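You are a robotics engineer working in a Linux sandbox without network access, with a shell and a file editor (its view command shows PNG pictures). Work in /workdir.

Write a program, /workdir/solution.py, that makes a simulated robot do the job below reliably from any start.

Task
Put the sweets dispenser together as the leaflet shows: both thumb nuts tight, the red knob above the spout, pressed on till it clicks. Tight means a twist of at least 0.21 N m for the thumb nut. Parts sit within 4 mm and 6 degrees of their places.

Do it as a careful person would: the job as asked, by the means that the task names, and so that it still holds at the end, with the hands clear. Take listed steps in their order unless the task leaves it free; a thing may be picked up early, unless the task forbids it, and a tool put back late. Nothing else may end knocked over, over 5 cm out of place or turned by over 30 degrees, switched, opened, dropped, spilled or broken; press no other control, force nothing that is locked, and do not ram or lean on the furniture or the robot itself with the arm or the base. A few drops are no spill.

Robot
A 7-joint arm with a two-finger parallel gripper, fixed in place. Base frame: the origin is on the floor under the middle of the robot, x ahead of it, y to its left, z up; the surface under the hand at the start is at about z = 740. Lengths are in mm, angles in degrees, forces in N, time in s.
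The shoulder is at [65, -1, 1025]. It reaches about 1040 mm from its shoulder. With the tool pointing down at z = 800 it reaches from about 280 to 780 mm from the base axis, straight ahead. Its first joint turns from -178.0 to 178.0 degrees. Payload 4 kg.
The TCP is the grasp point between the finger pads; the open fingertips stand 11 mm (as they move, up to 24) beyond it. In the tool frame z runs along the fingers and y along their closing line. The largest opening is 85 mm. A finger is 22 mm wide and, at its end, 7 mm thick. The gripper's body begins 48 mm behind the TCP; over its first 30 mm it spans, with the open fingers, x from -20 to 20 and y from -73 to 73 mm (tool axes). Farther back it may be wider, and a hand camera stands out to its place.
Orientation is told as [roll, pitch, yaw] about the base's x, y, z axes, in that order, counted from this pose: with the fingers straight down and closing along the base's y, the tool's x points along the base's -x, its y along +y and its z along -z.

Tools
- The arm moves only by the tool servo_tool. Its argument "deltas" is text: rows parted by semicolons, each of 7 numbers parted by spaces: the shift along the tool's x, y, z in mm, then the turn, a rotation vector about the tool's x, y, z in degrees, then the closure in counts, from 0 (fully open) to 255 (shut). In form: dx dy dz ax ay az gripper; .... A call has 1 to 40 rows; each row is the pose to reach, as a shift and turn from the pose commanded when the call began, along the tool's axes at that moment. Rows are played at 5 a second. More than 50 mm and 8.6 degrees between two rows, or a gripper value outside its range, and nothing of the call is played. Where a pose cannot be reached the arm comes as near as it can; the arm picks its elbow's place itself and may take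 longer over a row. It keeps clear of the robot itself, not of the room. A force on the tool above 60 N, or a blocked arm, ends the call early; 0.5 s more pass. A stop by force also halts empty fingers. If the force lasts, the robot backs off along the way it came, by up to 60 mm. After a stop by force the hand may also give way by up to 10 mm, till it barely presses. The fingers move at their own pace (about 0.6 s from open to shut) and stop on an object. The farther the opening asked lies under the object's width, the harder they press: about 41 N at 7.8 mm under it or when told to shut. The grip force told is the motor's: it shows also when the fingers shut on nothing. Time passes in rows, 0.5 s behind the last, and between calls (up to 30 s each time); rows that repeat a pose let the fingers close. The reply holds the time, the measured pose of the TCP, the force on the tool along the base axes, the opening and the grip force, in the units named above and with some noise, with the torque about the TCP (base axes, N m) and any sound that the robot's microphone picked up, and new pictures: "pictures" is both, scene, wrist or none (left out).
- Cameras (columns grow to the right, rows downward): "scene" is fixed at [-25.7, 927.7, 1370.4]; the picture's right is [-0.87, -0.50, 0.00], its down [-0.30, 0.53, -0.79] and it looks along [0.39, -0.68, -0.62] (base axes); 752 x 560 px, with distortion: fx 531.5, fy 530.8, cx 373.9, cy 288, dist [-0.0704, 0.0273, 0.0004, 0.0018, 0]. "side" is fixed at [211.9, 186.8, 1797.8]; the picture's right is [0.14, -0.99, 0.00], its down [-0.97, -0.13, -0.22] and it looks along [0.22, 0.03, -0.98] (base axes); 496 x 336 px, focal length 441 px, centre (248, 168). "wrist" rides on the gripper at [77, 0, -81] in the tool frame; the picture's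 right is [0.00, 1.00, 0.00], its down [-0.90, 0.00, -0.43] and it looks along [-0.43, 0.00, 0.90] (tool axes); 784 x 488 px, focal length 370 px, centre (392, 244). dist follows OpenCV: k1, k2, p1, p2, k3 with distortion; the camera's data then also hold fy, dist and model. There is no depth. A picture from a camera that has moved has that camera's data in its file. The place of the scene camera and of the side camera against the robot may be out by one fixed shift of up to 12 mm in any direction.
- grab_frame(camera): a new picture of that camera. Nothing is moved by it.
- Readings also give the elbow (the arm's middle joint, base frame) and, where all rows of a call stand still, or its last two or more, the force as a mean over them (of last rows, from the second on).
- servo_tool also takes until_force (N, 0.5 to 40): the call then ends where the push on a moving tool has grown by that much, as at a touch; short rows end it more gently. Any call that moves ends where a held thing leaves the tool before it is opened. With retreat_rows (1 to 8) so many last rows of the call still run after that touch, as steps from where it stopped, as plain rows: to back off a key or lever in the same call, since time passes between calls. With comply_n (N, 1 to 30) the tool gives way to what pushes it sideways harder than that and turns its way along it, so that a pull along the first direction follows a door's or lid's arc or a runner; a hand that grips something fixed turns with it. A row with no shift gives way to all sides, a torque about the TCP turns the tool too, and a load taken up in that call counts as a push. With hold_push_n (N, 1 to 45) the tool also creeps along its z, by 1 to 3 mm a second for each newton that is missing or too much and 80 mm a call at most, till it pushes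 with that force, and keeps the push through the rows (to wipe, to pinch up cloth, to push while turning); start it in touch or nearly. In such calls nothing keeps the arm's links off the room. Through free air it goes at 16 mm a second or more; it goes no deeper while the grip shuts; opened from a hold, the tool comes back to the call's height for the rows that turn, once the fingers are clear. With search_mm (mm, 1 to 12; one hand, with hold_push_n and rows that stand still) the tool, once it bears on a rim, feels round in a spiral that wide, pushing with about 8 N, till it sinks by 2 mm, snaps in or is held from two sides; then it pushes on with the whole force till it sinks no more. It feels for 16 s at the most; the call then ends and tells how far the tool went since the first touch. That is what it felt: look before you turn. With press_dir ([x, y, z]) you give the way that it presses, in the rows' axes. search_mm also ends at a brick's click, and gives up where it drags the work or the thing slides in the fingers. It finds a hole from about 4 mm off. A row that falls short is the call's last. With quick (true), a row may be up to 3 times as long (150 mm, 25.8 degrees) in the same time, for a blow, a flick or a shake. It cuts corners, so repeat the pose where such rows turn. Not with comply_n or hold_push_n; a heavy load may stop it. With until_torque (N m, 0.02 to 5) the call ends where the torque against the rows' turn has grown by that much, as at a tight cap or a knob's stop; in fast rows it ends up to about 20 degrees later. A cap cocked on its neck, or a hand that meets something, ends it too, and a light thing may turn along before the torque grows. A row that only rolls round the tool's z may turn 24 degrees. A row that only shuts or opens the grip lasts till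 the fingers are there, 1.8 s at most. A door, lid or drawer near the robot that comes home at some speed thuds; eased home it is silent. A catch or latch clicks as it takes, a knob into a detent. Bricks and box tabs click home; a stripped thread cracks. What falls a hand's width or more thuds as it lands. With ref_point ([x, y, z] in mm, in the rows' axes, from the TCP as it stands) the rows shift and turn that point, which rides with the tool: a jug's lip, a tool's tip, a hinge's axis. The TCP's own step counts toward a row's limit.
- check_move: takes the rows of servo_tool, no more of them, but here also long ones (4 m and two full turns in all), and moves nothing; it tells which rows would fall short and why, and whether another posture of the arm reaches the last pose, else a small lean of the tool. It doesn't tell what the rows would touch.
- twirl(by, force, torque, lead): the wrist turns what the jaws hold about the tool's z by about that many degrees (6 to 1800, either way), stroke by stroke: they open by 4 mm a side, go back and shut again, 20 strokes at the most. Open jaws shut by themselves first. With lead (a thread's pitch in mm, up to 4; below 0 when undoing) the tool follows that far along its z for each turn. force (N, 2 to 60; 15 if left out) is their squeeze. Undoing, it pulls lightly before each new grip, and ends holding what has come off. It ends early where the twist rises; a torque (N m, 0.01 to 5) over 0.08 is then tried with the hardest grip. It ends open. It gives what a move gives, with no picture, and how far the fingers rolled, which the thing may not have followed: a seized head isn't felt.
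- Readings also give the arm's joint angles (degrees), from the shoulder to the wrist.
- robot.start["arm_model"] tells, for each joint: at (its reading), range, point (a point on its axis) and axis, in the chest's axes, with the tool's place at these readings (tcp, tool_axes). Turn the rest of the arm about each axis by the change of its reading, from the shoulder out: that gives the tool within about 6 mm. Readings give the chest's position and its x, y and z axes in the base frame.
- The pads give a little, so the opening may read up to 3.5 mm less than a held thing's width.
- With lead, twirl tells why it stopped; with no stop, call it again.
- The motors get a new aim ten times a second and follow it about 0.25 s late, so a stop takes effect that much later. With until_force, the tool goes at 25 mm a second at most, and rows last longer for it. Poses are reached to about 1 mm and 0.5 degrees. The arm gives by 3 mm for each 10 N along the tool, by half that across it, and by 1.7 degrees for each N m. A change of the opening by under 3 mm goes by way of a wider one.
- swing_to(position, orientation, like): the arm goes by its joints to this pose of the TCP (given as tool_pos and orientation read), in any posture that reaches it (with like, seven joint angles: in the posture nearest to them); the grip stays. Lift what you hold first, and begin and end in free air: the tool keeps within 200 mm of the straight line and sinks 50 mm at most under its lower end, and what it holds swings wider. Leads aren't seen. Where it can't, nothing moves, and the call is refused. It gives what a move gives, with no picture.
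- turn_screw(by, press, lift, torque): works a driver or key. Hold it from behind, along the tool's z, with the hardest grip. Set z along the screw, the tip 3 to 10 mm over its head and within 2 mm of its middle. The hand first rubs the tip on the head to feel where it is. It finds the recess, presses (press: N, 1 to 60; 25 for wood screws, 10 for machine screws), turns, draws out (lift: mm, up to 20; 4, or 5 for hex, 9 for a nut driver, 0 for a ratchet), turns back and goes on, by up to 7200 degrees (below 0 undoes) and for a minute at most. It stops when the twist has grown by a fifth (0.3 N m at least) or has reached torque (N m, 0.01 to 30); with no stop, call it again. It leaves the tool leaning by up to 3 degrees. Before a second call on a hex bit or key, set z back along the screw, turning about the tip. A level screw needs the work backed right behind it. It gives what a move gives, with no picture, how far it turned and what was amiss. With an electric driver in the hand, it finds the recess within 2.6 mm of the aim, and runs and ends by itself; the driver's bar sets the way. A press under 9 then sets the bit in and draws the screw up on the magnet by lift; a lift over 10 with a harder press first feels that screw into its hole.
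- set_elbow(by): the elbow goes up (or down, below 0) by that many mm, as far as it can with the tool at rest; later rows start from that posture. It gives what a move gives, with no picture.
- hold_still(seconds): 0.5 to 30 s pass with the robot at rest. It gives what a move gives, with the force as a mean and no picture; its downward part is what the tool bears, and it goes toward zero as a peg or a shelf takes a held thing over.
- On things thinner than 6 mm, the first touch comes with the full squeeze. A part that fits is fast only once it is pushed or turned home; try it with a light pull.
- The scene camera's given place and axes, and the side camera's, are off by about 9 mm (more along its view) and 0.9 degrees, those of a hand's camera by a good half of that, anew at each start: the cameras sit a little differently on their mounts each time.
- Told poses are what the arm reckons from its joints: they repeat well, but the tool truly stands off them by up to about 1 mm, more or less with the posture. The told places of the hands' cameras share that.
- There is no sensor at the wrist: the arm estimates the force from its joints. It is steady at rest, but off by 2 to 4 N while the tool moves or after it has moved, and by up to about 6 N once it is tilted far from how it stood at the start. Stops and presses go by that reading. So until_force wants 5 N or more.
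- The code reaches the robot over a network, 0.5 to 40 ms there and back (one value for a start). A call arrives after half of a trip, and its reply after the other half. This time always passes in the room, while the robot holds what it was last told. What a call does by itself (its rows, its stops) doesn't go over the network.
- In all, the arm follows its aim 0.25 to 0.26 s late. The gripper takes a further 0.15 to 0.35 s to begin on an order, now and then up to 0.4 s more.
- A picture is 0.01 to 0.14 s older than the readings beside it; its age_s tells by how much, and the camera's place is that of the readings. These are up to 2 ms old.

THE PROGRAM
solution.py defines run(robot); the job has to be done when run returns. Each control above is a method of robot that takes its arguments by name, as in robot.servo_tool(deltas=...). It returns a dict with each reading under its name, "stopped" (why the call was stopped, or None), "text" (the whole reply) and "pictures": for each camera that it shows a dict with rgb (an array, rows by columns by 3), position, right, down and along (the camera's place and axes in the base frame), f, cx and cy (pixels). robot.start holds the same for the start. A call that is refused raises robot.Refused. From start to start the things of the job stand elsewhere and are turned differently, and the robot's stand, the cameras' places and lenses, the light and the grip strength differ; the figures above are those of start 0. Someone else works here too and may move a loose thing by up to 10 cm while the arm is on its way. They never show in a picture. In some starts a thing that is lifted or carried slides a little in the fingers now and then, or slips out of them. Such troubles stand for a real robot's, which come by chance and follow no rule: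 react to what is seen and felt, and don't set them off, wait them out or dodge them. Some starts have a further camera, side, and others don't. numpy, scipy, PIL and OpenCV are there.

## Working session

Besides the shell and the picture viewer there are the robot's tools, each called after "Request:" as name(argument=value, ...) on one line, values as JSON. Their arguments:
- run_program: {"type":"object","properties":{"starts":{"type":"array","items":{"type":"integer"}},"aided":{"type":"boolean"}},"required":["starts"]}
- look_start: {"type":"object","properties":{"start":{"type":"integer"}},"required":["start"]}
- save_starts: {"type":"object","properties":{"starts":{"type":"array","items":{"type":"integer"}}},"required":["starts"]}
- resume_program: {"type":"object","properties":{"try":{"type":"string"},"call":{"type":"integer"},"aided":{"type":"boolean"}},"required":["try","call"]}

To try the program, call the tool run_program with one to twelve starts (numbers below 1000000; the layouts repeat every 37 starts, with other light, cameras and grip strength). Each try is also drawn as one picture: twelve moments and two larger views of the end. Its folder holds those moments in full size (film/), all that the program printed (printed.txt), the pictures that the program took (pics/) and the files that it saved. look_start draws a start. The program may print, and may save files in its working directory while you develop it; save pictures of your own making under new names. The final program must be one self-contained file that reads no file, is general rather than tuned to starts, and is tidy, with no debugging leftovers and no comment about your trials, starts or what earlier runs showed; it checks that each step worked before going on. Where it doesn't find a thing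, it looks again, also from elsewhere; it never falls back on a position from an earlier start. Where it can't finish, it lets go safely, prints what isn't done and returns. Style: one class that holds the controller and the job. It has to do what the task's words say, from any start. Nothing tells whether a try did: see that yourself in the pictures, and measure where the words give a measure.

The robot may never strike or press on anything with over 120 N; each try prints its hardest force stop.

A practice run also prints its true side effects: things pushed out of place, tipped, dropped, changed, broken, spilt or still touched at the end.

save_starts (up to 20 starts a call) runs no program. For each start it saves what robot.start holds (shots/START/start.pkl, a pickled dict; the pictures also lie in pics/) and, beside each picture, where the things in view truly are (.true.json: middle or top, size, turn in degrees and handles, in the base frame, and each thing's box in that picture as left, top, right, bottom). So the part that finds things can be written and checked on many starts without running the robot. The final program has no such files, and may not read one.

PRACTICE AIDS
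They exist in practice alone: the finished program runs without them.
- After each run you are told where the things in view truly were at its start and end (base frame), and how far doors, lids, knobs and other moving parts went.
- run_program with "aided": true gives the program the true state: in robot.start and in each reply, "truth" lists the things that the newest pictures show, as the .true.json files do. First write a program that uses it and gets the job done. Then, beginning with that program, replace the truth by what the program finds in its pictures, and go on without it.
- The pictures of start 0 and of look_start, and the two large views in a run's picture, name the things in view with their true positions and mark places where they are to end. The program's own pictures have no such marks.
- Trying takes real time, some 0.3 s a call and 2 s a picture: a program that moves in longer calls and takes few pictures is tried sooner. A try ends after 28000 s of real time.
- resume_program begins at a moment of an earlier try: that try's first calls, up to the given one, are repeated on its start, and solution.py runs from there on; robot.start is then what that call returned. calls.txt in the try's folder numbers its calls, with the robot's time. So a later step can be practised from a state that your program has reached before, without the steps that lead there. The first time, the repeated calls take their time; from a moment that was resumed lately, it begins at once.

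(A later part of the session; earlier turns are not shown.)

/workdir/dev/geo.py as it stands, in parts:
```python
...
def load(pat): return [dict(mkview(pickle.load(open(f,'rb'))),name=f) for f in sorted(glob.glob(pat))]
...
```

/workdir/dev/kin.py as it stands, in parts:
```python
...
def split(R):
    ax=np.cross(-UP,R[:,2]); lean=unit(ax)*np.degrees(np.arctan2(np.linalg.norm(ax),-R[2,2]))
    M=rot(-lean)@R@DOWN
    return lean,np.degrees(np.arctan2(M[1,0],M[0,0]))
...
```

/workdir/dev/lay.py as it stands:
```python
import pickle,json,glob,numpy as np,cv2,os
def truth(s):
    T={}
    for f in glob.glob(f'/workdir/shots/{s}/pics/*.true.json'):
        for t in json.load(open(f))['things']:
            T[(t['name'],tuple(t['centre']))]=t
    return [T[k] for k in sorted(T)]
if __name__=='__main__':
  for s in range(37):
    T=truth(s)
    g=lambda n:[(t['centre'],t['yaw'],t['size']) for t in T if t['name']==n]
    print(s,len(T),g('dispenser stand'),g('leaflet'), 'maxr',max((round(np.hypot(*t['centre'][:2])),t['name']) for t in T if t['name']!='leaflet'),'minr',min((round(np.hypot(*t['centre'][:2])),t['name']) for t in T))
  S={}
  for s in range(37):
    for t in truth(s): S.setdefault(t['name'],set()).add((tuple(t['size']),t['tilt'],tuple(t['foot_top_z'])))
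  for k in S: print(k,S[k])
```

```bash
cd /workdir; cat runs/010_start0/printed.txt; cat dev/e5.py; cat dev/mont.py; cat shots/0/pics/000_scene.true.json | head -c 3500; ls start0/pics shots/0/pics
```

```text
0 stopped in row 29: the force on the tool changed by as much as was asked; the commanded pose now lies on the row's line, as far along as the tool got [ 20.4 561.4 750.3] [1.8, -0.2, 2.6] 85.2
t: 14.9
tool_pos: [20.4, 561.4, 750.3]
orientation: [0.0, 0.0, -90.0]
force: [1.8, -0.2, 2.6]
ft_torque: [0.06, 0.27, -0.06]
gripper_width: 85.2
finger_force: 0.0
joint angles: [93.2, 53.1, -1.3, 80.8, 1.5, 46.2, -5.0]
elbow: [47.0, 336.1, 1277.9]
joints allow a turn about the tool's z of: [210.0, -220.0]
chest position: [0.1, 0.1, 1024.8]
chest axes: [[1.0, 0.0, 0.0], [0.0, 1.0, 0.0], [0.0, 0.0, 1.0]]
stopped in row 29: the force on the tool changed by as much as was asked; the commanded pose now lies on the row's line, as far along as the tool got
  still [ 20.3 561.4 750.4] [2.0, -0.1, 1.8]
170 stopped in row 14: the force on the tool changed by as much as was asked; the commanded pose now lies on the row's line, as far along as the tool got [ 19.9 559.7 763.4] [0.6, -0.5, 2.3] 28.4
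  still [ 19.9 559.9 763.5] [1.1, -0.8, 1.8]
250 stopped in row 15: the force on the tool changed by as much as was asked; the commanded pose now lies on the row's line, as far along as the tool got [ 20.6 559.8 763.5] [1.4, 0.4, 2.7] 0.8
  still [ 20.6 559.8 763.5] [2.2, 0.2, 1.7]
{'stopped': None, 'text': 'would fall short: row 3 (row 3: joint 4 at its end (1 is at the shoulder); short by 111.0 mm and 0.0 degrees; no clear posture reaches the last pose from here; it does with the tool turned by [28.0, -10.0, 0.0] degrees about the base axes)', 'would fall short': 'row 3 (row 3: joint 4 at its end (1 is at the shoulder); short by 111.0 mm and 0.0 degrees; no clear posture reaches the last pose from here; it does with the tool turned by [28.0, -10.0, 0.0] degrees about the base axes)', 'pictures': {}}
{'stopped': None, 'text': 'every row is in reach', 'every row is in reach': '', 'pictures': {}}
before 31.6 [0.2, -0.1, -90.4] [92.8, 41.2, -2.6, 73.7, 2.1, 65.2, -6.0]
t: 34.3
tool_pos: [18.8, 559.7, 900.1]
orientation: [0.2, -0.1, -90.4]
force: [-0.4, -0.6, 1.3]
mean force: [-0.51, -0.53, 1.25]
ft_torque: [0.14, 0.05, 0.09]
gripper_width: 0.0
finger_force: 32.8
joint angles: [92.8, 41.2, -2.6, 73.7, 2.1, 65.2, -6.0]
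elbow: [52.2, 276.9, 1341.9]
chest position: [0.1, 0.1, 1024.8]
chest axes: [[1.0, 0.0, 0.0], [0.0, 1.0, 0.0], [0.0, 0.0, 1.0]]
fingers rolled: 0.0
strokes: 0
stopped: the jaws are shut, and hold nothing ['stopped', 'text', 't', 'tool_pos', 'orientation', 'force', 'mean force', 'ft_torque', 'gripper_width', 'finger_force', 'joint angles', 'elbow', 'chest position', 'chest axes', 'fingers rolled', 'strokes', 'pictures']
before 34.3 [0.2, -0.1, -90.4] [92.8, 41.2, -2.6, 73.7, 2.1, 65.2, -6.0]
t: 36.3
tool_pos: [18.8, 559.7, 900.1]
orientation: [0.2, -0.1, -90.4]
force: [-0.7, -0.8, 1.0]
mean force: [-0.5, -0.48, 1.22]
ft_torque: [0.19, -0.01, 0.07]
gripper_width: 0.0
finger_force: 33.1
joint angles: [92.8, 41.2, -2.6, 73.7, 2.1, 65.2, -6.0]
elbow: [52.2, 276.9, 1341.9]
chest position: [0.1, 0.1, 1024.8]
chest axes: [[1.0, 0.0, 0.0], [0.0, 1.0, 0.0], [0.0, 0.0, 1.0]]
fingers rolled: 0.0
strokes: 0
stopped: the jaws are shut, and hold nothing ['stopped', 'text', 't', 'tool_pos', 'orientation', 'force', 'mean force', 'ft_torque', 'gripper_width', 'finger_force', 'joint angles', 'elbow', 'chest position', 'chest axes', 'fingers rolled', 'strokes', 'pictures']
def run(robot):
    b=K(robot)
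    p=np.array([20,560,900.]); R=hand(270)
    b.swing(p+[0,0,100],R)
    for g in (0,170,250):
        b.g=g; b.line([20,560,775],R,hold=4)
        b.line([20,560,738],R,step=1,hold=0,until_force=5); print(g,b.last['stopped'],b.p,b.last['force'],b.last['gripper_width'])
        if g==0: print(b.last['text'])
        r=b.take(robot.hold_still(seconds=.6)); print('  still',b.p,r['force'])
    b.line([20,560,900],R); b.g=150; b.line(b.p,hold=3)
    r=robot.check_move(deltas='0 0 0 0 0 100 150; 0 0 0 0 0 200 150;0 600 0 0 0 200 150'); print(r)
    r=robot.check_move(deltas='0 0 0 0 0 100 150'); print(r)
    for by in (50,200):
        print('before',b.last['t'],b.last['orientation'],b.last['joint angles'])
        r=b.take(robot.twirl(by=by,force=15,torque=.3,lead=1)); print(r['text'],list(r))
import pickle,cv2,numpy as np,sys,glob,os
def mont(files,out,half=(110,110),scale=2,cols=4,gain=None,cen=(392,244)):
    ims=[]
    for f in files:
        im=pickle.load(open(f,'rb'))['rgb'].astype(float)
        g=gain or 150/np.median(im.mean(2))
        im=np.clip(im*g,0,255).astype(np.uint8)[cen[1]-half[1]:cen[1]+half[1],cen[0]-half[0]:cen[0]+half[0]][::-1,::-1]
        im=cv2.resize(im,None,fx=scale,fy=scale,interpolation=cv2.INTER_CUBIC)
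        cv2.putText(im,os.path.basename(f)[:-4],(3,14),0,.5,(255,0,255),1)
        ims.append(im)
    while len(ims)%cols: ims.append(ims[0]*0)
    cv2.imwrite(out,np.vstack([np.hstack(ims[i:i+cols]) for i in range(0,len(ims),cols)])[...,::-1])
if __name__=='__main__':
    mont(sys.argv[5:],'/workdir/dev/m.png',(int(sys.argv[1]),int(sys.argv[2])),float(sys.argv[3]),int(sys.argv[4]))
{"time_s": 0.0, "things": [{"name": "catch dish", "centre": [351.0, 174.0, 751.0], "size": [90.0, 51.0, 22.0], "yaw": -8.0, "tilt": 0, "foot_top_z": [740.0, 762.0], "box": [389, 257, 439, 291]}, {"name": "wheel housing", "centre": [431.0, 518.0, 766.0], "size": [58.0, 58.0, 53.0], "yaw": -65.0, "tilt": 0, "foot_top_z": [740.0, 793.0], "box": [243, 338, 292, 391]}, {"name": "paddle wheel", "centre": [170.0, 634.0, 759.0], "size": [42.0, 38.0, 85.0], "yaw": -57.0, "tilt": 90, "foot_top_z": [740.0, 778.0], "box": [341, 487, 409, 521]}, {"name": "sweets hopper", "centre": [219.0, 467.0, 797.0], "size": [220.0, 58.0, 115.0], "yaw": -133.0, "tilt": 0, "foot_top_z": [740.0, 855.0], "box": [328, 331, 476, 434]}, {"name": "hopper baffle", "centre": [614.0, 132.0, 770.0], "size": [101.0, 49.0, 60.0], "yaw": -2.0, "tilt": 0, "foot_top_z": [740.0, 800.0], "box": [297, 206, 336, 240]}, {"name": "hopper lid", "centre": [558.0, 267.0, 754.0], "size": [114.0, 62.0, 28.0], "yaw": -140.0, "tilt": 0, "foot_top_z": [740.0, 768.0], "box": [271, 255, 330, 280]}, {"name": "sweets ticket", "centre": [657.0, 18.0, 770.0], "size": [70.0, 3.0, 50.0], "yaw": -52.0, "tilt": 5, "foot_top_z": [745.0, 795.0], "box": [327, 179, 331, 211]}, {"name": "thumb nut", "centre": [208.0, 301.0, 747.0], "size": [28.0, 28.0, 15.0], "yaw": 92.0, "tilt": 0, "foot_top_z": [740.0, 755.0], "box": [446, 331, 463, 346]}, {"name": "thumb nut",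 "centre": [536.0, 23.0, 747.0], "size": [28.0, 28.0, 15.0], "yaw": 78.0, "tilt": 0, "foot_top_z": [740.0, 755.0], "box": [365, 211, 377, 222]}, {"name": "dispenser knob", "centre": [750.0, 296.0, 752.0], "size": [34.0, 34.0, 24.0], "yaw": -120.0, "tilt": 0, "foot_top_z": [740.0, 764.0], "box": [209, 238, 228, 255]}, {"name": "dispenser stand", "centre": [393.0, 351.0, 808.0], "size": [230.0, 177.0, 136.0], "yaw": -45.0, "tilt": 0, "foot_top_z": [740.0, 875.0], "box": [289, 233, 414, 379]}]}shots/0/pics:
000_scene.json
000_scene.png
000_scene.true.json
000_side.json
000_side.png
000_side.true.json
000_wrist.json
000_wrist.png
000_wrist.true.json

start0/pics:
000_scene.json
000_scene.png
000_side.json
000_side.png
000_wrist.json
000_wrist.png
```

View /workdir/start0/pics/000_scene.png

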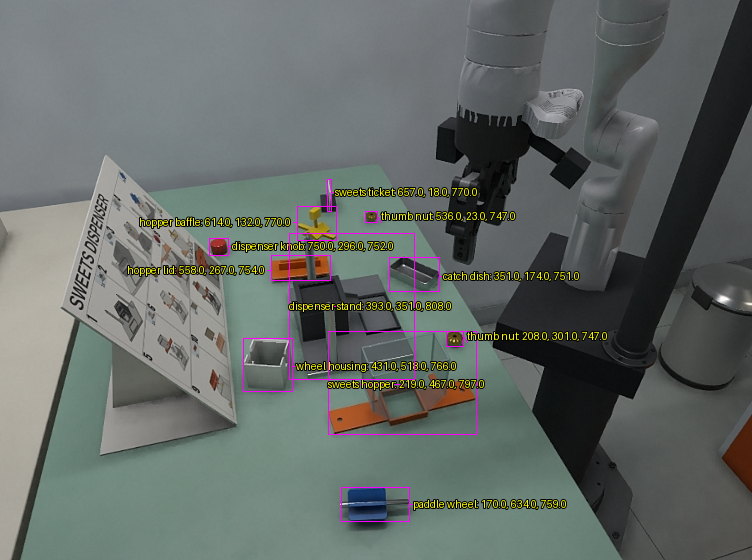

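```bash
cd /workdir; python3 -c "
import pickle
for s in (0,5,17):
    d=pickle.load(open(f'shots/{s}/start.pkl','rb')); print(d['arm_model'] if s==0 else d['arm_model']['range'], d['chest position'], d['tool_pos'], d['orientation'], list(d['pictures']))
print({k:v for k,v in d['pictures']['scene'].items() if k!='rgb'})
print({k:v for k,v in d['pictures']['wrist'].items() if k!='rgb'})
"; ls runs/008_start17/*.pkl runs/009_start0/*.pkl | xargs -n1 basename | tr '\n' ' '; cat runs/010_start0/calls.txt | head -5; python3 dev/lay.py | tail -16
```

```text
{'at': [74.87, 19.0, -4.89, 82.26, 1.59, 78.96, 100.2], 'range': [[-175.0, 175.0], [-126.0, 126.0], [-175.0, 175.0], [2.0, 145.0], [-175.0, 175.0], [-117.0, 117.0], [-175.0, 175.0]], 'point': [[60.0, 0.0, -128.4], [65.2, -1.4, 0.0], [89.2, 63.1, 198.9], [100.8, 130.4, 398.0], [130.7, 332.8, 357.7], [148.9, 435.1, 337.2], [148.6, 434.7, 169.7]], 'axis': [[0.0, 0.0, 1.0], [-0.9653, 0.261, 0.0], [-0.085, -0.3143, -0.9455], [-0.9829, 0.1822, 0.0278], [-0.1735, -0.9655, 0.1941], [-0.9842, 0.177, 0.0006], [0.001, 0.0026, 1.0]], 'slides': [False, False, False, False, False, False, False], 'tcp': [148.5, 434.3, 27.7], 'tool_axes': [[-1.0, -0.0001, 0.001], [-0.0001, 1.0, -0.0026], [-0.001, -0.0026, -1.0]]} [0.1, 0.1, 1024.8] [148.2, 434.6, 1052.7] [-0.1, 0.1, 0.0] ['scene', 'wrist', 'side']
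[[-175.0, 175.0], [-126.0, 126.0], [-175.0, 175.0], [2.0, 145.0], [-175.0, 175.0], [-117.0, 117.0], [-175.0, 175.0]] [-0.1, -0.2, 1024.8] [159.0, 454.9, 1050.5] [0.0, 0.0, 0.0] ['scene', 'wrist', 'side']
[[-175.0, 175.0], [-126.0, 126.0], [-175.0, 175.0], [2.0, 145.0], [-175.0, 175.0], [-117.0, 117.0], [-175.0, 175.0]] [0.0, 0.1, 1024.7] [431.1, -330.5, 1078.8] [0.0, 0.0, 0.0] ['scene', 'wrist', 'side']
{'position': array([ 248. ,  437.8, 1672.1]), 'right': array([-0.9328, -0.3604,  0.    ]), 'down': array([-0.298 ,  0.7712, -0.5625]), 'along': array([ 0.2027, -0.5247, -0.8268]), 'f': 542.1, 'cx': 373.9, 'cy': 288.0, 'fy': 541.4, 'dist': array([-0.0704,  0.0273,  0.0004,  0.0018,  0.    ]), 'model': 'radial', 'age_s': 0.13}
{'position': array([ 354.1, -331. , 1159.9]), 'right': array([ 5.e-04,  1.e+00, -8.e-04]), 'down': array([ 9.024e-01, -2.000e-04,  4.308e-01]), 'along': array([ 4.308e-01, -8.000e-04, -9.024e-01]), 'f': 370.4, 'cx': 392.0, 'cy': 244.0, 'age_s': 0.112}
baffle5_0_-45.pkl baffle5_270_-45.pkl baffle5_90_25.pkl dish1_0_0.pkl dish1_180_0.pkl dish1_270_0.pkl dish1_90_-45.pkl dish1_90_0.pkl dish1_90_25.pkl hopper4_0_0.pkl hopper4_0_25.pkl hopper4_180_0.pkl hopper4_270_0.pkl hopper4_90_-45.pkl hopper4_90_0.pkl housing2_0_-45.pkl housing2_0_0.pkl housing2_0_25.pkl housing2_180_0.pkl housing2_270_0.pkl housing2_90_0.pkl knob10_0_0.pkl knob10_0_25.pkl knob10_180_0.pkl knob10_90_-45.pkl knob10_90_0.pkl lid6_0_0.pkl lid6_0_25.pkl lid6_180_0.pkl lid6_270_0.pkl lid6_90_0.pkl nut8_0_0.pkl nut8_180_0.pkl nut8_180_25.pkl nut8_90_0.pkl stand11_0_-45.pkl stand11_0_0.pkl stand11_0_25.pkl stand11_135_-20.pkl stand11_180_-45.pkl stand11_180_0.pkl stand11_225_-20.pkl stand11_270_0.pkl stand11_315_-20.pkl stand11_45_-20.pkl stand11_90_0.pkl ticket7_0_-45.pkl ticket7_0_0.pkl ticket7_180_0.pkl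 ticket7_180_25.pkl ticket7_270_0.pkl ticket7_90_-45.pkl ticket7_90_0.pkl truth.pkl wheel3_0_-45.pkl wheel3_0_0.pkl wheel3_0_25.pkl wheel3_180_0.pkl wheel3_270_0.pkl wheel3_90_0.pkl fing_000.pkl fing_040.pkl fing_080.pkl fing_120.pkl fing_160.pkl fing_200.pkl fing_255.pkl hand_0.pkl hand_180.pkl hand_270.pkl hand_90.pkl stand_0_20.pkl stand_135_0.pkl stand_180_0.pkl stand_225_20.pkl stand_270_0.pkl stand_315_-20.pkl 1 6.0 s swing_to
2 8.5 s servo_tool
3 14.9 s servo_tool
4 16.0 s hold_still
5 17.6 s servo_tool
33 11 [([394.0, 422.0, 808.0], -45.0, [230.0, 177.0, 136.0])] [] maxr (785, 'wheel housing') minr (460, 'thumb nut')
34 11 [] [] maxr (797, 'sweets hopper') minr (359, 'thumb nut')
35 12 [([627.0, 120.0, 808.0], -90.0, [230.0, 177.0, 136.0])] [] maxr (924, 'hopper baffle') minr (523, 'catch dish')
36 10 [] [] maxr (926, 'hopper baffle') minr (506, 'thumb nut')
catch dish {((90.0, 51.0, 22.0), 0, (740.0, 762.0))}
dispenser knob {((34.0, 34.0, 24.0), 0, (740.0, 764.0))}
dispenser stand {((230.0, 177.0, 136.0), 0, (740.0, 875.0))}
hopper baffle {((101.0, 49.0, 60.0), 0, (740.0, 800.0))}
hopper lid {((114.0, 62.0, 28.0), 0, (740.0, 768.0))}
paddle wheel {((42.0, 38.0, 85.0), 90, (740.0, 778.0))}
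sweets hopper {((220.0, 58.0, 115.0), 0, (740.0, 855.0))}
sweets ticket {((70.0, 3.0, 50.0), 5, (745.0, 795.0))}
thumb nut {((28.0, 28.0, 15.0), 0, (740.0, 755.0))}
wheel housing {((58.0, 58.0, 53.0), 0, (740.0, 793.0))}
leaflet {((420.0, 193.0, 265.0), 0, (740.0, 1005.0))}
ticket rest {((60.0, 36.0, 16.0), 0, (740.0, 756.0))}
```

```bash
mkdir -p /workdir/dev/src && cd /workdir/dev/src && cat > p1.py <<'EOF'
"""Put the sweets dispenser together with a 7-joint arm and its wrist camera.

Every part has a model of convex solids.  The models' edges are fitted to the
pictures to find the parts, on the table and in the fingers; their solids keep
the hand clear of things.  Lengths are in mm and angles in degrees; a pose is a
4 x 4 matrix.
"""
import math
from functools import lru_cache
from itertools import product
from types import SimpleNamespace as Record

import cv2
import numpy as np
from numpy.linalg import inv, norm
from scipy.spatial import ConvexHull
from scipy.spatial.transform import Rotation

X, Y, Z = np.eye(3)
DOWN = np.diag([-1.0, 1.0, -1.0])       # the tool's axes at orientation [0, 0, 0]
TABLE = 740.0
OPEN = 85.2                             # the largest opening of the fingers
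CAMERA = np.array([77.0, 0.0, -81.0])   # the wrist camera's place and view, in the tool frame
SIGHT = np.array([-0.4286, 0.0, 0.9035])


# ---------------------------------------------------------------- poses

def rot(vector):
    return Rotation.from_rotvec(vector, degrees=True).as_matrix()


def rotvec(matrix):
    return Rotation.from_matrix(matrix).as_rotvec(degrees=True)


def unit(vectors):
    return vectors / np.maximum(norm(vectors, axis=-1, keepdims=True), 1e-12)


def wrap(angle, period=360):
    return (angle + period / 2) % period - period / 2


def pose(place=(0, 0, 0), axes=np.eye(3)):
    matrix = np.eye(4)
    matrix[:3, :3], matrix[:3, 3] = axes, place
    return matrix


def turn(vector):
    return pose(axes=rot(vector))


def shifted(frame, shift, vector=(0, 0, 0)):
    """The pose moved, and turned about its own origin, along the outer axes."""
    return pose(frame[:3, 3] + shift, rot(vector) @ frame[:3, :3])


def apply(frame, points):
    return np.asarray(points, float) @ frame[:3, :3].T + frame[:3, 3]


def apart(a, b):
    """The distance and the angle between two poses."""
    return norm(a[:3, 3] - b[:3, 3]), norm(rotvec(a[:3, :3].T @ b[:3, :3]))


def between(a, b, step=40.0, angle=7.0):
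    """Evenly spaced poses on the straight way from a to b, without a."""
    shift, vector = b[:3, 3] - a[:3, 3], rotvec(b[:3, :3] @ a[:3, :3].T)
    count = max(1, math.ceil(max(norm(shift) / step, norm(vector) / angle)))
    return [shifted(a, shift * i / count, vector * i / count) for i in range(1, count + 1)]


def bearing(vector):
    return math.degrees(math.atan2(vector[1], vector[0]))


def lean_and_yaw(tool):
    """Split the tool's orientation into a yaw with the fingers down, followed by a lean."""
    axis = np.cross(-Z, tool[:3, 2])
    lean = unit(axis) * math.degrees(math.atan2(norm(axis), -tool[2, 2]))
    return lean, bearing((rot(-lean) @ tool[:3, :3] @ DOWN)[:, 0])


# ---------------------------------------------------------------- solids

def box(x0, x1, y0, y1, z0, z1):
    return np.array(list(product((x0, x1), (y0, y1), (z0, z1))), float)


def level(outline, height, axis=2):
    return np.insert(np.array(outline, float), axis, height, axis=1)


def prism(outline, low, high, axis=2):
    return np.vstack([level(outline, low, axis), level(outline, high, axis)])


def circle(radius, x=0.0, corners=24):
    angles = np.arange(corners) * 2 * np.pi / corners
    return np.c_[x + radius * np.cos(angles), radius * np.sin(angles)]


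def rectangle(x, y):
    return np.array([[-x, -y], [x, -y], [x, y], [-x, y]], float)


def rounded(x, y, radius):
    arc = circle(radius)[:7] + [x - radius, y - radius]
    return np.vstack([arc, arc[::-1] * [-1, 1], -arc, arc[::-1] * [1, -1]])


def mirrored(*solids, axis=0):
    return [s * np.where(np.arange(3) == axis, sign, 1) for s in solids for sign in (1, -1)]


def walls(x, y, thickness, low, high):
    return (mirrored(box(x - thickness, x, -y, y, low, high))
            + mirrored(box(-x, x, y - thickness, y, low, high), axis=1))


def body(solids):
    """The face planes of convex solids, and where each solid's planes begin."""
    planes = [np.unique(ConvexHull(s).equations.round(5), axis=0) for s in solids]
    return np.vstack(planes), np.cumsum([0] + [len(p) for p in planes[:-1]])


def outside(solid_body, points):
    """How far the points lie outside the body at least; below zero they are inside."""
    planes, first = solid_body
    return np.maximum.reduceat(points @ planes[:, :3].T + planes[:, 3], first, axis=1).min(1)


def hidden(solid_body, points, eye):
    """Which points the body hides from the eye."""
    planes, first = solid_body
    a, b = points @ planes[:, :3].T + planes[:, 3], planes[:, :3] @ eye + planes[:, 3]
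    cut = a / np.where(np.abs(a - b) < 1e-9, 1e-9, a - b)
    enter = np.maximum.reduceat(np.where(a > 0, np.where(b > 0, 2, cut), 0), first, axis=1)
    leave = np.minimum.reduceat(np.where((a <= 0) & (b > 0), cut, 1), first, axis=1)
    return (enter < leave).any(1)


def dotted(a, b, gap, *more):
    """Rows of a point and the direction along the line from a to b, each followed by more."""
    count = max(1, round(norm(b - a) / gap))
    return [np.r_[(a + (b - a) * (i + 0.5) / count, unit(b - a)) + more] for i in range(count)]


def edge_rows(solids, gap):
    """Points along the solids' edges, with the direction and the two faces' normals."""
    rows = []
    for solid in solids:
        hull = ConvexHull(solid)
        for face, side in product(range(len(hull.simplices)), range(3)):
            other = hull.neighbors[face, side]
            normals = hull.equations[face, :3], hull.equations[other, :3]
            if other > face and normals[0] @ normals[1] < 0.9999:
                rows += dotted(*solid[np.delete(hull.simplices[face], side)], gap, *normals)
    return np.array(rows)


def shape(solids, lines=(), plain=(), clear=(), gap=2.5):
    """A model: solids with edges, drawn lines, solids without edges and see-through solids."""
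    opaque, whole = body([*solids, *plain]), [*solids, *plain, *clear]
    rows = edge_rows(solids, gap)
    rows = rows[np.sort(np.unique(rows[:, :3].round(1), axis=0, return_index=True)[1])]
    points, along, left, right = np.split(rows, 4, axis=1)
    angles = (np.arange(24)[:, None, None] + 0.37) * np.pi / 12
    ring = np.cos(angles) * left + np.sin(angles) * np.cross(along, left)
    free = np.array([outside(opaque, points + 0.2 * ray) > 1e-3 for ray in ring])
    smooth = (left * right).sum(1) > 0.93       # such an edge shows only as an outline
    rows = np.c_[points, along, unit((ring * free[..., None]).sum(0)),
                 rows[:, 6:] * smooth[:, None]]
    rows = list(rows[free.any(0) & (smooth | (np.abs(free.sum(0) - 12) > 1))])
    for line in lines:
        for a, b in zip(line, np.roll(line, 1, 0)):
            rows += dotted(a, b, gap, Z, np.zeros(6))
    points, along, out, left, right = np.split(np.array(rows), 5, axis=1)
    rim = np.vstack([edge_rows(whole, 3 * gap)[:, :3], *whole])
    rim = rim[np.unique((rim / 3).round(), axis=0, return_index=True)[1]]
    middle = (rim.min(0) + rim.max(0)) / 2
    return Record(points=points, along=along, out=out, left=left, right=right, opaque=opaque,
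                  whole=body(whole), rim=rim, middle=middle,
                  radius=norm(rim - middle, axis=1).max())


def room(shape_a, pose_a, shape_b, pose_b):
    """How much room there is between two posed shapes at least."""
    frame = inv(pose_b) @ pose_a
    rough = outside(shape_b.whole, apply(frame, [shape_a.middle]))[0] - shape_a.radius
    if rough > 60:
        return rough
    return min(outside(shape_b.whole, apply(frame, shape_a.rim)).min(),
               outside(shape_a.whole, apply(inv(frame), shape_b.rim)).min())


# ---------------------------------------------------------------- the hand and the things

def fingertip(opening):
    """How far the fingertips stand beyond the TCP."""
    return math.sqrt(57.5 ** 2 - (37 - (OPEN - opening) / 2) ** 2) - 33.5


@lru_cache(maxsize=None)
def hand_shape(opening):
    """The gripper with its camera and the wrist, in the tool frame."""
    y, tip, share = opening / 2, fingertip(opening), opening / OPEN
    knuckle = -64 - 24 * share
    pad = box(-11, 11, y, y + 7.5, tip - 38, tip)
    finger = np.vstack([box(-12, 12, y + 2, y + 9, tip - 38, tip - 28),
                        box(-14, 14, y + 16, y + 31, tip - 58, tip - 46)])
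    links = np.vstack([box(-19.5, 19.5, y + 18, y + 31, tip - 58, tip - 45),
                       box(-19.5, 19.5, 7, 63 + 10 * share, knuckle - 7, knuckle + 7),
                       box(-19.5, 19.5, 7, 37, -95, -70)])
    mounts = [box(62, 102, -20, 20, -115, -75), box(30, 85, -47, 47, -160, -110),
              box(-62, -30, -18, 18, -125, -72)]
    wrist = [prism(circle(38, corners=12), -140, -78), prism(circle(49, corners=12), -360, -140)]
    return shape(mirrored(pad, axis=1), plain=mirrored(finger, links, axis=1) + mounts + wrist,
                 gap=4)


def stand_shape():
    """Origin on the table under the pocket, x along the posts, the spout towards -y."""
    return shape([box(-115, 115, -132.6, 44, 0, 9), box(-40, 40, -40, 40, 9, 69.5),
                  *walls(40.6, 40.6, 8.6, 69.5, 78.7),
                  *[w - 99.4 * Y for w in walls(50.5, 30.5, 3, 9, 13)],
                  *mirrored(prism(circle(8, 98.5), 9, 124.2),
                            prism(circle(2.9, 98.5), 124.2, 135.3))],
                 lines=[level(rectangle(20.2, 20.2), 69.5)], plain=[box(-22, 22, -70, -38, 35, 62)])


def dish_shape():
    return shape([prism(rounded(45.5, 25.7, 9.4), 1.5, 21.4)],
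                 lines=[level(rounded(44.1, 24.3, 8), 21.4)])


def housing_shape():
    """The slots for the wheel's shaft are in the walls at +y and -y."""
    side = prism([[25.3, 0], [29.3, 0], [29.3, 53.3], [27.3, 53.3], [25.3, 50]], -29.3, 29.3, 1)
    cheek = prism([[4.6, 0], [25.3, 0], [25.3, 53.3], [8, 53.3], [4.6, 47]], 25.3, 29.3, 1)
    sill = box(-5.6, 5.6, 25.3, 29.3, 0, 25.6)
    return shape(mirrored(side, *mirrored(cheek, axis=1)) + mirrored(sill, axis=1), gap=2)


def wheel_shape():
    """Origin amid the paddles, the long end of the shaft towards -y."""
    half = np.array([[21.5, -20.9], [21.5, 20.9], [18.5, 23.9], [-18.5, 23.9]])
    blade = prism(np.vstack([half, -half]), -1.6, 1.6)
    shaft = np.vstack([prism(circle(4), -51.3, 33.7, 1), prism(circle(2.5), -53.3, -51.3, 1)])
    return shape([blade @ rot(angle * Y) for angle in (0, 60, 120)] + [shaft], gap=1.5)


def hopper_shape():
    return shape(walls(29.3, 29.3, 3, 0, 11)
                 + mirrored(box(29.3, 111, -20, 20, 0, 4), box(43.7, 53, -12, 12, 39.7, 44.4)),
                 lines=[*mirrored(level(circle(3.8, 98.6, 16), 4)),
                        level(rectangle(55.5, 29), 114.6), level(rectangle(53.2, 26.7), 114.6)],
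                 clear=[box(-55.5, 55.5, -29, 29, 11, 114.6)])


def baffle_shape():
    roof = prism([[-20.5, 0], [20.5, 0], [20.5, 2.1], [0, 15.7], [-20.5, 2.1]], -25, 25, 1)
    return shape([roof, box(-51.3, 51.3, -5.2, 5.2, 0, 5.4), prism(circle(3.9), 5, 39.8),
                  box(-6.7, 6.7, -11.9, 11.9, 38.8, 59.6)], gap=2)


def lid_shape():
    return shape([box(-57.3, 57.3, -31, 31, 9, 12), *walls(41.8, 7.3, 3.6, 12, 28.2)],
                 plain=[box(-52, 52, -26, 26, 0, 9)], gap=2)


def nut_shape():
    return shape([prism(circle(13.5), 3, 15.2)], lines=[level(circle(3.2, corners=12), 15.2)],
                 plain=[prism(circle(10, corners=12), 0, 3)])


def knob_shape():
    """The bore opens at z = 0."""
    return shape([prism(circle(16.7), 0.3, 24)])


def ticket_shape():
    return shape([box(-35.3, 35.3, -1.6, 1.6, 0, 50)], gap=1.5)


def rest_shape():
    return shape(mirrored(box(-30, 30, 2.5, 18, 0, 16), axis=1), gap=1.5)


def easel_shape():
    """The leaflet leans back towards +y."""
    return shape([prism([[-96.5, 0], [96.5, 0], [96.5, 265]], -210, 210, 0)], gap=8)

EOF
cd /workdir; python3 - <<'EOF'
import pickle,json,glob
import sys; sys.path.insert(0,'dev')
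from lay import truth
for s in range(37):
    T=truth(s)
    a=[t for t in T if t['name']=='leaflet']; b=[t for t in T if t['name']=='dispenser stand']
    if a: print(s,a[0]['centre'],a[0]['yaw'],b and (b[0]['centre'],b[0]['yaw']))
print([ (t['name'],t['centre'],t['yaw']) for t in truth(35) if 'ticket' in t['name']])
EOF
```

```text
1 [598.0, 522.0, 873.0] -27.0 ([358.0, 386.0, 808.0], -45.0)
18 [854.0, 63.0, 873.0] -89.0 ([527.0, 170.0, 808.0], -90.0)
22 [788.0, 145.0, 873.0] -90.0 ([477.0, 70.0, 808.0], -90.0)
23 [572.0, 633.0, 873.0] -47.0 ([323.0, 422.0, 808.0], -45.0)
24 [587.0, 612.0, 873.0] -49.0 ([287.0, 457.0, 808.0], -45.0)
30 [630.0, 607.0, 873.0] -43.0 ([358.0, 387.0, 808.0], -45.0)
32 [547.0, 577.0, 873.0] -44.0 ([358.0, 387.0, 808.0], -45.0)
[('sweets ticket', [598.0, -301.0, 770.0], -122.0), ('ticket rest', [599.0, -302.0, 748.0], -122.0)]
```

```bash
cd /workdir/dev/src && cat > p2.py <<'EOF'

# ---------------------------------------------------------------- pictures

def project(view, points):
    seen = apply(inv(view.camera), points)
    return seen[..., :2] / np.maximum(seen[..., 2:], 1) * view.focal + view.centre


def sample(image, pixels):
    """The image's values at the pixels; zero outside the image."""
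    grid = pixels.reshape(len(pixels), -1, 2).astype(np.float32)
    values = cv2.remap(image, grid, None, cv2.INTER_LINEAR)
    return values.reshape(pixels.shape[:-1] + image.shape[2:])


def visible(view, model, frame, screens=(), border=6):
    """The indices of the model's edge points that the view shows; screens are (shape, pose)."""
    eye = view.camera[:3, 3]
    own_eye, points = apply(inv(frame), eye), apply(frame, model.points)
    rays, pixels = unit(own_eye - model.points), project(view, points)
    shown = ((rays * model.left).sum(1) * (rays * model.right).sum(1) <= 0)
    shown &= np.abs((rays * model.along).sum(1)) < 0.95
    shown &= (points - eye) @ view.camera[:3, 2] > 20
    shown &= ((pixels > border) & (pixels < np.array(view.image.shape[1::-1]) - border)).all(1)
    index = np.flatnonzero(shown)
    for other, place in [(model, frame), *screens]:
        points = apply(inv(place) @ frame, model.points[index] + 0.4 * model.out[index])
        index = index[~hidden(other.opaque, points, apply(inv(place), eye))]
    return index


def match(view, points, along, reach):
    """Look for an edge within reach pixels across each edge point.

    Gives the offsets in pixels, their weights, and how each offset changes as its point moves.
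    """
    pixels = project(view, points)
    tangent = unit(project(view, points + 0.1 * along) - pixels)
    normal = tangent[:, ::-1] * [1, -1]
    steps = np.arange(-reach - 1.5, reach + 1.6, 0.5)
    track = pixels[:, None] + steps[:, None] * normal[:, None]
    profile = sum(sample(view.image, track + k * tangent[:, None]) for k in (-1.5, 0, 1.5)) / 3
    slope, steps = norm(profile[:, 2:] - profile[:, :-2], axis=2), steps[2:-2]
    before, here, after = slope[:, :-2], slope[:, 1:-1], slope[:, 2:]
    merit = ((here >= before) & (here > after)) * np.minimum(here, 30)
    merit *= np.exp(-0.5 * (steps / (0.6 * reach)) ** 2)
    best = np.arange(len(points)), merit.argmax(1)
    a, b, c = before[best], here[best], after[best]
    weight = np.clip((b - 3) / 12, 0, 1) * (merit[best] > 0)
    offset = np.where(weight > 0, steps[best[1]] + (a - c) / np.minimum(a - 2 * b + c, -1e-6) / 4, 0)
    seen, normal = apply(inv(view.camera), points), normal * view.focal
    change = np.c_[normal, -(normal * seen[:, :2]).sum(1) / seen[:, 2]] / seen[:, 2:]
    return offset, weight, change @ view.camera[:3, :3].T


def robust_step(rows, offsets, weights, scale, spread, done):
    """The least-squares step that outliers do not sway; spread and done describe the prior."""
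    step = np.zeros(len(spread))
    for _ in range(5):
        weighted = rows.T * weights / (1 + ((offsets - rows @ step) / scale) ** 2) / (2 * scale) ** 2
        step = np.linalg.solve(weighted @ rows + np.diag(spread ** -2.0),
                               weighted @ offsets - done / spread ** 2)
    return step

EOF
cat > p3.py <<'EOF'

class Assembler:
    """The controller of the arm and the job that it does."""

    def __init__(self, robot):
        self.robot = robot
        self.closure = 0
        self.note(robot.start)
        model, chest = robot.start['arm_model'], np.array(robot.start['chest axes']).T
        self.limits = np.array(model['range'])
        self.home = Record(joints=np.array(model['at']), tool=self.tool,
                           axes=unit(np.array(model['axis']) @ chest.T),
                           points=np.array(model['point']) @ chest.T + robot.start['chest position'])
        points = self.home.points
        self.shoulder = np.r_[points[0, :2], points[1, 2]]
        self.upper_arm, self.forearm = norm(points[3] - points[1]), norm(points[5] - points[3])
        self.hand_length = norm(self.tool[:3, 3] - points[5])
        self.mount = np.eye(4)      # the wrist camera's true pose in its told frame
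        self.things = catalogue()
        self.held = None            # the thing in the fingers
        self.hold = None            # its pose in the tool frame

    # ------------------------------------------------------------ kinematics

    def forward(self, joints):
        """For rows of joint angles: the tool's places and axes, the joints' axes and places."""
        count = len(joints)
        axes, shift = np.tile(np.eye(3), (count, 1, 1)), np.zeros((count, 3))
        hinges, places = np.zeros((2, count, 7, 3))
        for i, (axis, point) in enumerate(zip(self.home.axes, self.home.points)):
            hinges[:, i], places[:, i] = axes @ axis, axes @ point + shift
            axes = axes @ rot((joints[:, i, None] - self.home.joints[i]) * axis)
            shift = places[:, i] - axes @ point
        return axes @ self.home.tool[:3, 3] + shift, axes @ self.home.tool[:3, :3], hinges, places

    def stretch(self, tool):
        """The vector from the shoulder to the wrist."""
        return tool[:3, 3] - self.hand_length * tool[:3, 2] - self.shoulder

    def posture(self, tool):
        """The cost and the joint angles of the best posture for a tool pose; inf if it has none."""
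        a, b, stretch = self.upper_arm, self.forearm, self.stretch(tool)
        length = norm(stretch)
        if not 245 < length < a + b - 4:
            return math.inf, None
        swivels = np.array([0, -20, 20, -40, 40, -60, 60])
        ahead, swivel = stretch / length, np.radians(swivels)[:, None]
        up, rise = unit(Z - ahead * ahead[2]), math.acos((a * a + length ** 2 - b * b) / (2 * a * length))
        upper = math.cos(rise) * ahead + math.sin(rise) * (np.cos(swivel) * up
                                                           + np.sin(swivel) * np.cross(ahead, up))
        fore = (stretch - a * upper) / b
        hinge = unit(np.cross(upper, fore))

        def euler(m):
            angles = np.degrees(np.c_[np.arctan2(m[:, 1, 2], m[:, 0, 2]),
                                      np.arccos(np.clip(m[:, 2, 2], -1, 1)),
                                      np.arctan2(m[:, 2, 1], -m[:, 2, 0])])
            return angles, angles * [1, -1, 1] + [180, 0, 180]

        shoulder = euler(np.stack([np.cross(hinge, upper), hinge, upper], 2))
        wrist = euler(np.stack([np.cross(hinge, fore), hinge, fore], 1) @ tool[:3, :3] @ rot(180 * Z))
        elbow = np.degrees(np.arccos((upper * fore).sum(1)))
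        joints = wrap(np.vstack([np.c_[s * [1, 1, -1], elbow, w * [-1, 1, -1]]
                                 for s in shoulder for w in wrist]))
        for _ in range(5):
            place, axes, hinges, places = self.forward(joints)
            error = np.c_[(tool[:3, 3] - place) / 300,
                          np.radians(rotvec(tool[:3, :3] @ axes.transpose(0, 2, 1)))]
            rates = np.concatenate([np.cross(hinges, place[:, None] - places) / 300, hinges], 2)
            damped = rates.transpose(0, 2, 1) @ rates + 1e-4 * np.eye(6)
            joints = wrap(joints + np.degrees(rates @ np.linalg.solve(damped, error[..., None]))[..., 0])
        play = np.minimum(joints - self.limits[:, 0], self.limits[:, 1] - joints)
        cost = (np.tile(np.abs(swivels), 4) + (np.maximum(0, 25 - play) ** 2).sum(1) / 10
                + 0.3 * np.abs(joints[:, 4]) + 0.2 * np.abs(joints[:, 2]) + 0.05 * np.abs(joints[:, 6]))
        cost[(play.min(1) < 4) | (norm(error, axis=1) > 0.01)] = math.inf
        return cost.min(), joints[cost.argmin()]

    def within_reach(self, tool, longest):
        """The pose, moved level towards or away from the shoulder as far as the arm needs."""
        stretch = self.stretch(tool)
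        span = [math.sqrt(max(length ** 2 - stretch[2] ** 2, 200 ** 2)) for length in (260, longest)]
        flat = stretch * [1, 1, 0]
        return shifted(tool, unit(flat) * np.clip(norm(flat), *span) - flat)

    # ------------------------------------------------------------ plain moves

    def note(self, reply):
        self.reply = reply
        axes = Rotation.from_euler('xyz', reply['orientation'], degrees=True).as_matrix()
        self.tool = pose(reply['tool_pos'], axes @ DOWN)
        self.joints = np.array(reply['joint angles'], float)
        self.opening = float(np.clip(reply['gripper_width'], 0, OPEN))
        return reply

    def rows(self, poses, closures=None):
        steps = [inv(self.tool) @ p for p in poses]
        return '; '.join('%.2f %.2f %.2f %.3f %.3f %.3f %d' % (*s[:3, 3], *rotvec(s[:3, :3]), c)
                         for s, c in zip(steps, closures or [self.closure] * len(poses)))

    def play(self, poses, closures=None, **options):
        """Play one call's rows; True if it ran to its end."""
        reply = self.note(self.robot.servo_tool(deltas=self.rows(poses, closures), **options))
        return not reply['stopped'] and 'out of reach' not in reply['text']

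    def follow(self, path):
        """Go through the poses in free air; True if the last one was reached."""
        poses = [p for a, b in zip([self.tool, *path], path) for p in between(a, b)]
        for first in range(0, len(poses), 18):
            part = poses[first:first + 18]
            if not self.play(between(self.tool, part[0]) + part[1:] + part[-1:]):
                return False
        return True

    def move(self, tool, exact=False):
        """Go straight to the pose; with exact, take out what error is left."""
        done = self.follow([tool])
        for _ in range(3 * (done and exact)):
            shift, angle = apart(self.tool, tool)
            if shift < 0.2 and angle < 0.12:
                break
            self.play([tool] * 2)
        return done

    def feel(self, tool, force=7, step=2.0):
        """Go slowly towards the pose till something is touched; True if nothing was."""
        while True:
            poses = between(self.tool, tool, step, 2)
            if not self.play(poses[:40], until_force=force):
                return False
            if len(poses) <= 40:
                return True

    def fingers(self, opening):
        self.closure = round(255 * (1 - min(opening, OPEN) / OPEN))
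        self.play([self.tool] * 3)

    # ------------------------------------------------------------ moves that keep clear

    def hand(self, opening=None):
        return hand_shape(round(self.opening if opening is None else opening))

    def placed(self, *but):
        """The things whose poses are known, without the held one and those named."""
        return [t for t in self.things.values()
                if t.pose is not None and all(t is not other for other in (self.held, *but))]

    def room_at(self, tool, opening=None, but=()):
        """The room that the hand and what it holds have at a tool pose."""
        movers = [(self.hand(opening), tool)]
        if self.held:
            movers.append((self.held.shape, tool @ self.hold))
        return min(min(apply(frame, model.rim)[:, 2].min() - TABLE,
                       *(room(model, frame, t.shape, t.pose) for t in self.placed(*but)), math.inf)
                   for model, frame in movers)

    def route(self, goal, joints, height):
        """A way up to the height, round the base, and down to the goal."""
        ends = []
        for tool, wrist in ((self.tool, self.joints[6]), (goal, joints[6])):
            (lean, yaw), side = lean_and_yaw(tool), bearing(tool[:3, 3] - self.shoulder)
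            ends.append(np.r_[side, norm((tool[:3, 3] - self.shoulder)[:2]), max(height, tool[2, 3]),
                              wrist + wrap(yaw - side - 180 - wrist), rot(-side * Z) @ lean])
        a, b = ends
        span = np.abs(b - a) * [max(a[1], b[1]) / 57, 1, 1, 5, 5, 5, 5]
        level_way = np.linspace(a, b, 2 + int(norm(span) / 35))
        rise, fall = [np.linspace(end, np.r_[end[:2], tool[2, 3], end[3:]],
                                  1 + math.ceil((end[2] - tool[2, 3]) / 35))[1:]
                      for end, tool in ((a, self.tool), (b, goal))]
        longest = max(715, norm(self.stretch(self.tool)), norm(self.stretch(goal)))
        path = []
        for side, radius, z, spin, *lean in [*rise[::-1], *level_way, *fall][1:-1]:
            axes = rot(side * Z) @ rot(lean) @ rot((spin + 180) * Z) @ DOWN
            place = self.shoulder * [1, 1, 0] + rot(side * Z) @ [radius, 0, z]
            path.append(self.within_reach(pose(place, axes), longest))
        return path + [goal]

    def clear(self, path, margin):
        """Whether the path keeps the margin; less will do near ends that have less room."""
        ends = [(tool, self.room_at(tool)) for tool in (self.tool, path[-1])]
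        for tool in path:
            need = min(margin, *(gap - 3 + 0.15 * apart(tool, end)[0] for end, gap in ends))
            if self.room_at(tool) < need:
                return False
        return True

    def playable(self, path):
        """Whether the arm, choosing its elbow's place itself, gets along the path."""
        thinned = path[::-math.ceil(len(path) / 40)][::-1]
        return 'would fall short' not in self.robot.check_move(deltas=self.rows(thinned))

    def travel(self, goal, onward=()):
        """Go to the goal without touching anything, in a posture that also reaches onward."""
        cost, joints = self.posture(goal)
        if cost == math.inf:
            raise RuntimeError('a pose is out of reach')
        for _ in range(3):
            routes = (self.route(goal, joints, height) for height in np.arange(800, 1300, 30))
            path = next((p for p in routes if self.clear(p, 30)), None)
            if not (path and self.playable(path + list(onward))):
                path = self.swing_above(goal)
            if self.follow(path):
                return
            if self.reply['stopped']:
                raise RuntimeError('the move was stopped: %s' % self.reply['stopped'])
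        raise RuntimeError('the arm does not get to a pose')

    def swing_above(self, goal):
        """Change the arm's posture high over the things; gives the way down to the goal."""
        for height in np.arange(950, 1350, 40):
            up, over = [self.within_reach(shifted(tool, max(0, height - tool[2, 3]) * Z), 700)
                        for tool in (self.tool, goal)]
            (_, first), (cost, last) = self.posture(up), self.posture(over)
            if cost == math.inf or not self.clear(between(self.tool, up), 20):
                continue
            if self.way_free(self.joints, last, 40) or self.way_free(first, last, 70):
                self.move(up)
                if self.way_free(self.joints, last, 40) and self.swing(over, last):
                    return between(over, goal)
        raise RuntimeError('there is no free way for the arm')

    def way_free(self, first, last, margin):
        """Whether the hand keeps the margin while the joints go evenly from first to last."""
        if first is None:
            return False
        places, axes, _, _ = self.forward(np.linspace(first, last, 25))
        return all(self.room_at(pose(p, a)) > margin for p, a in zip(places, axes))

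    def swing(self, tool, joints):
        angles = Rotation.from_matrix(tool[:3, :3] @ DOWN).as_euler('xyz', degrees=True)
        try:
            reply = self.robot.swing_to(position=tool[:3, 3].tolist(), orientation=angles.tolist(),
                                        like=joints.tolist())
        except self.robot.Refused:
            return False
        return not self.note(reply)['stopped']

EOF
```

```text
(no output)
```

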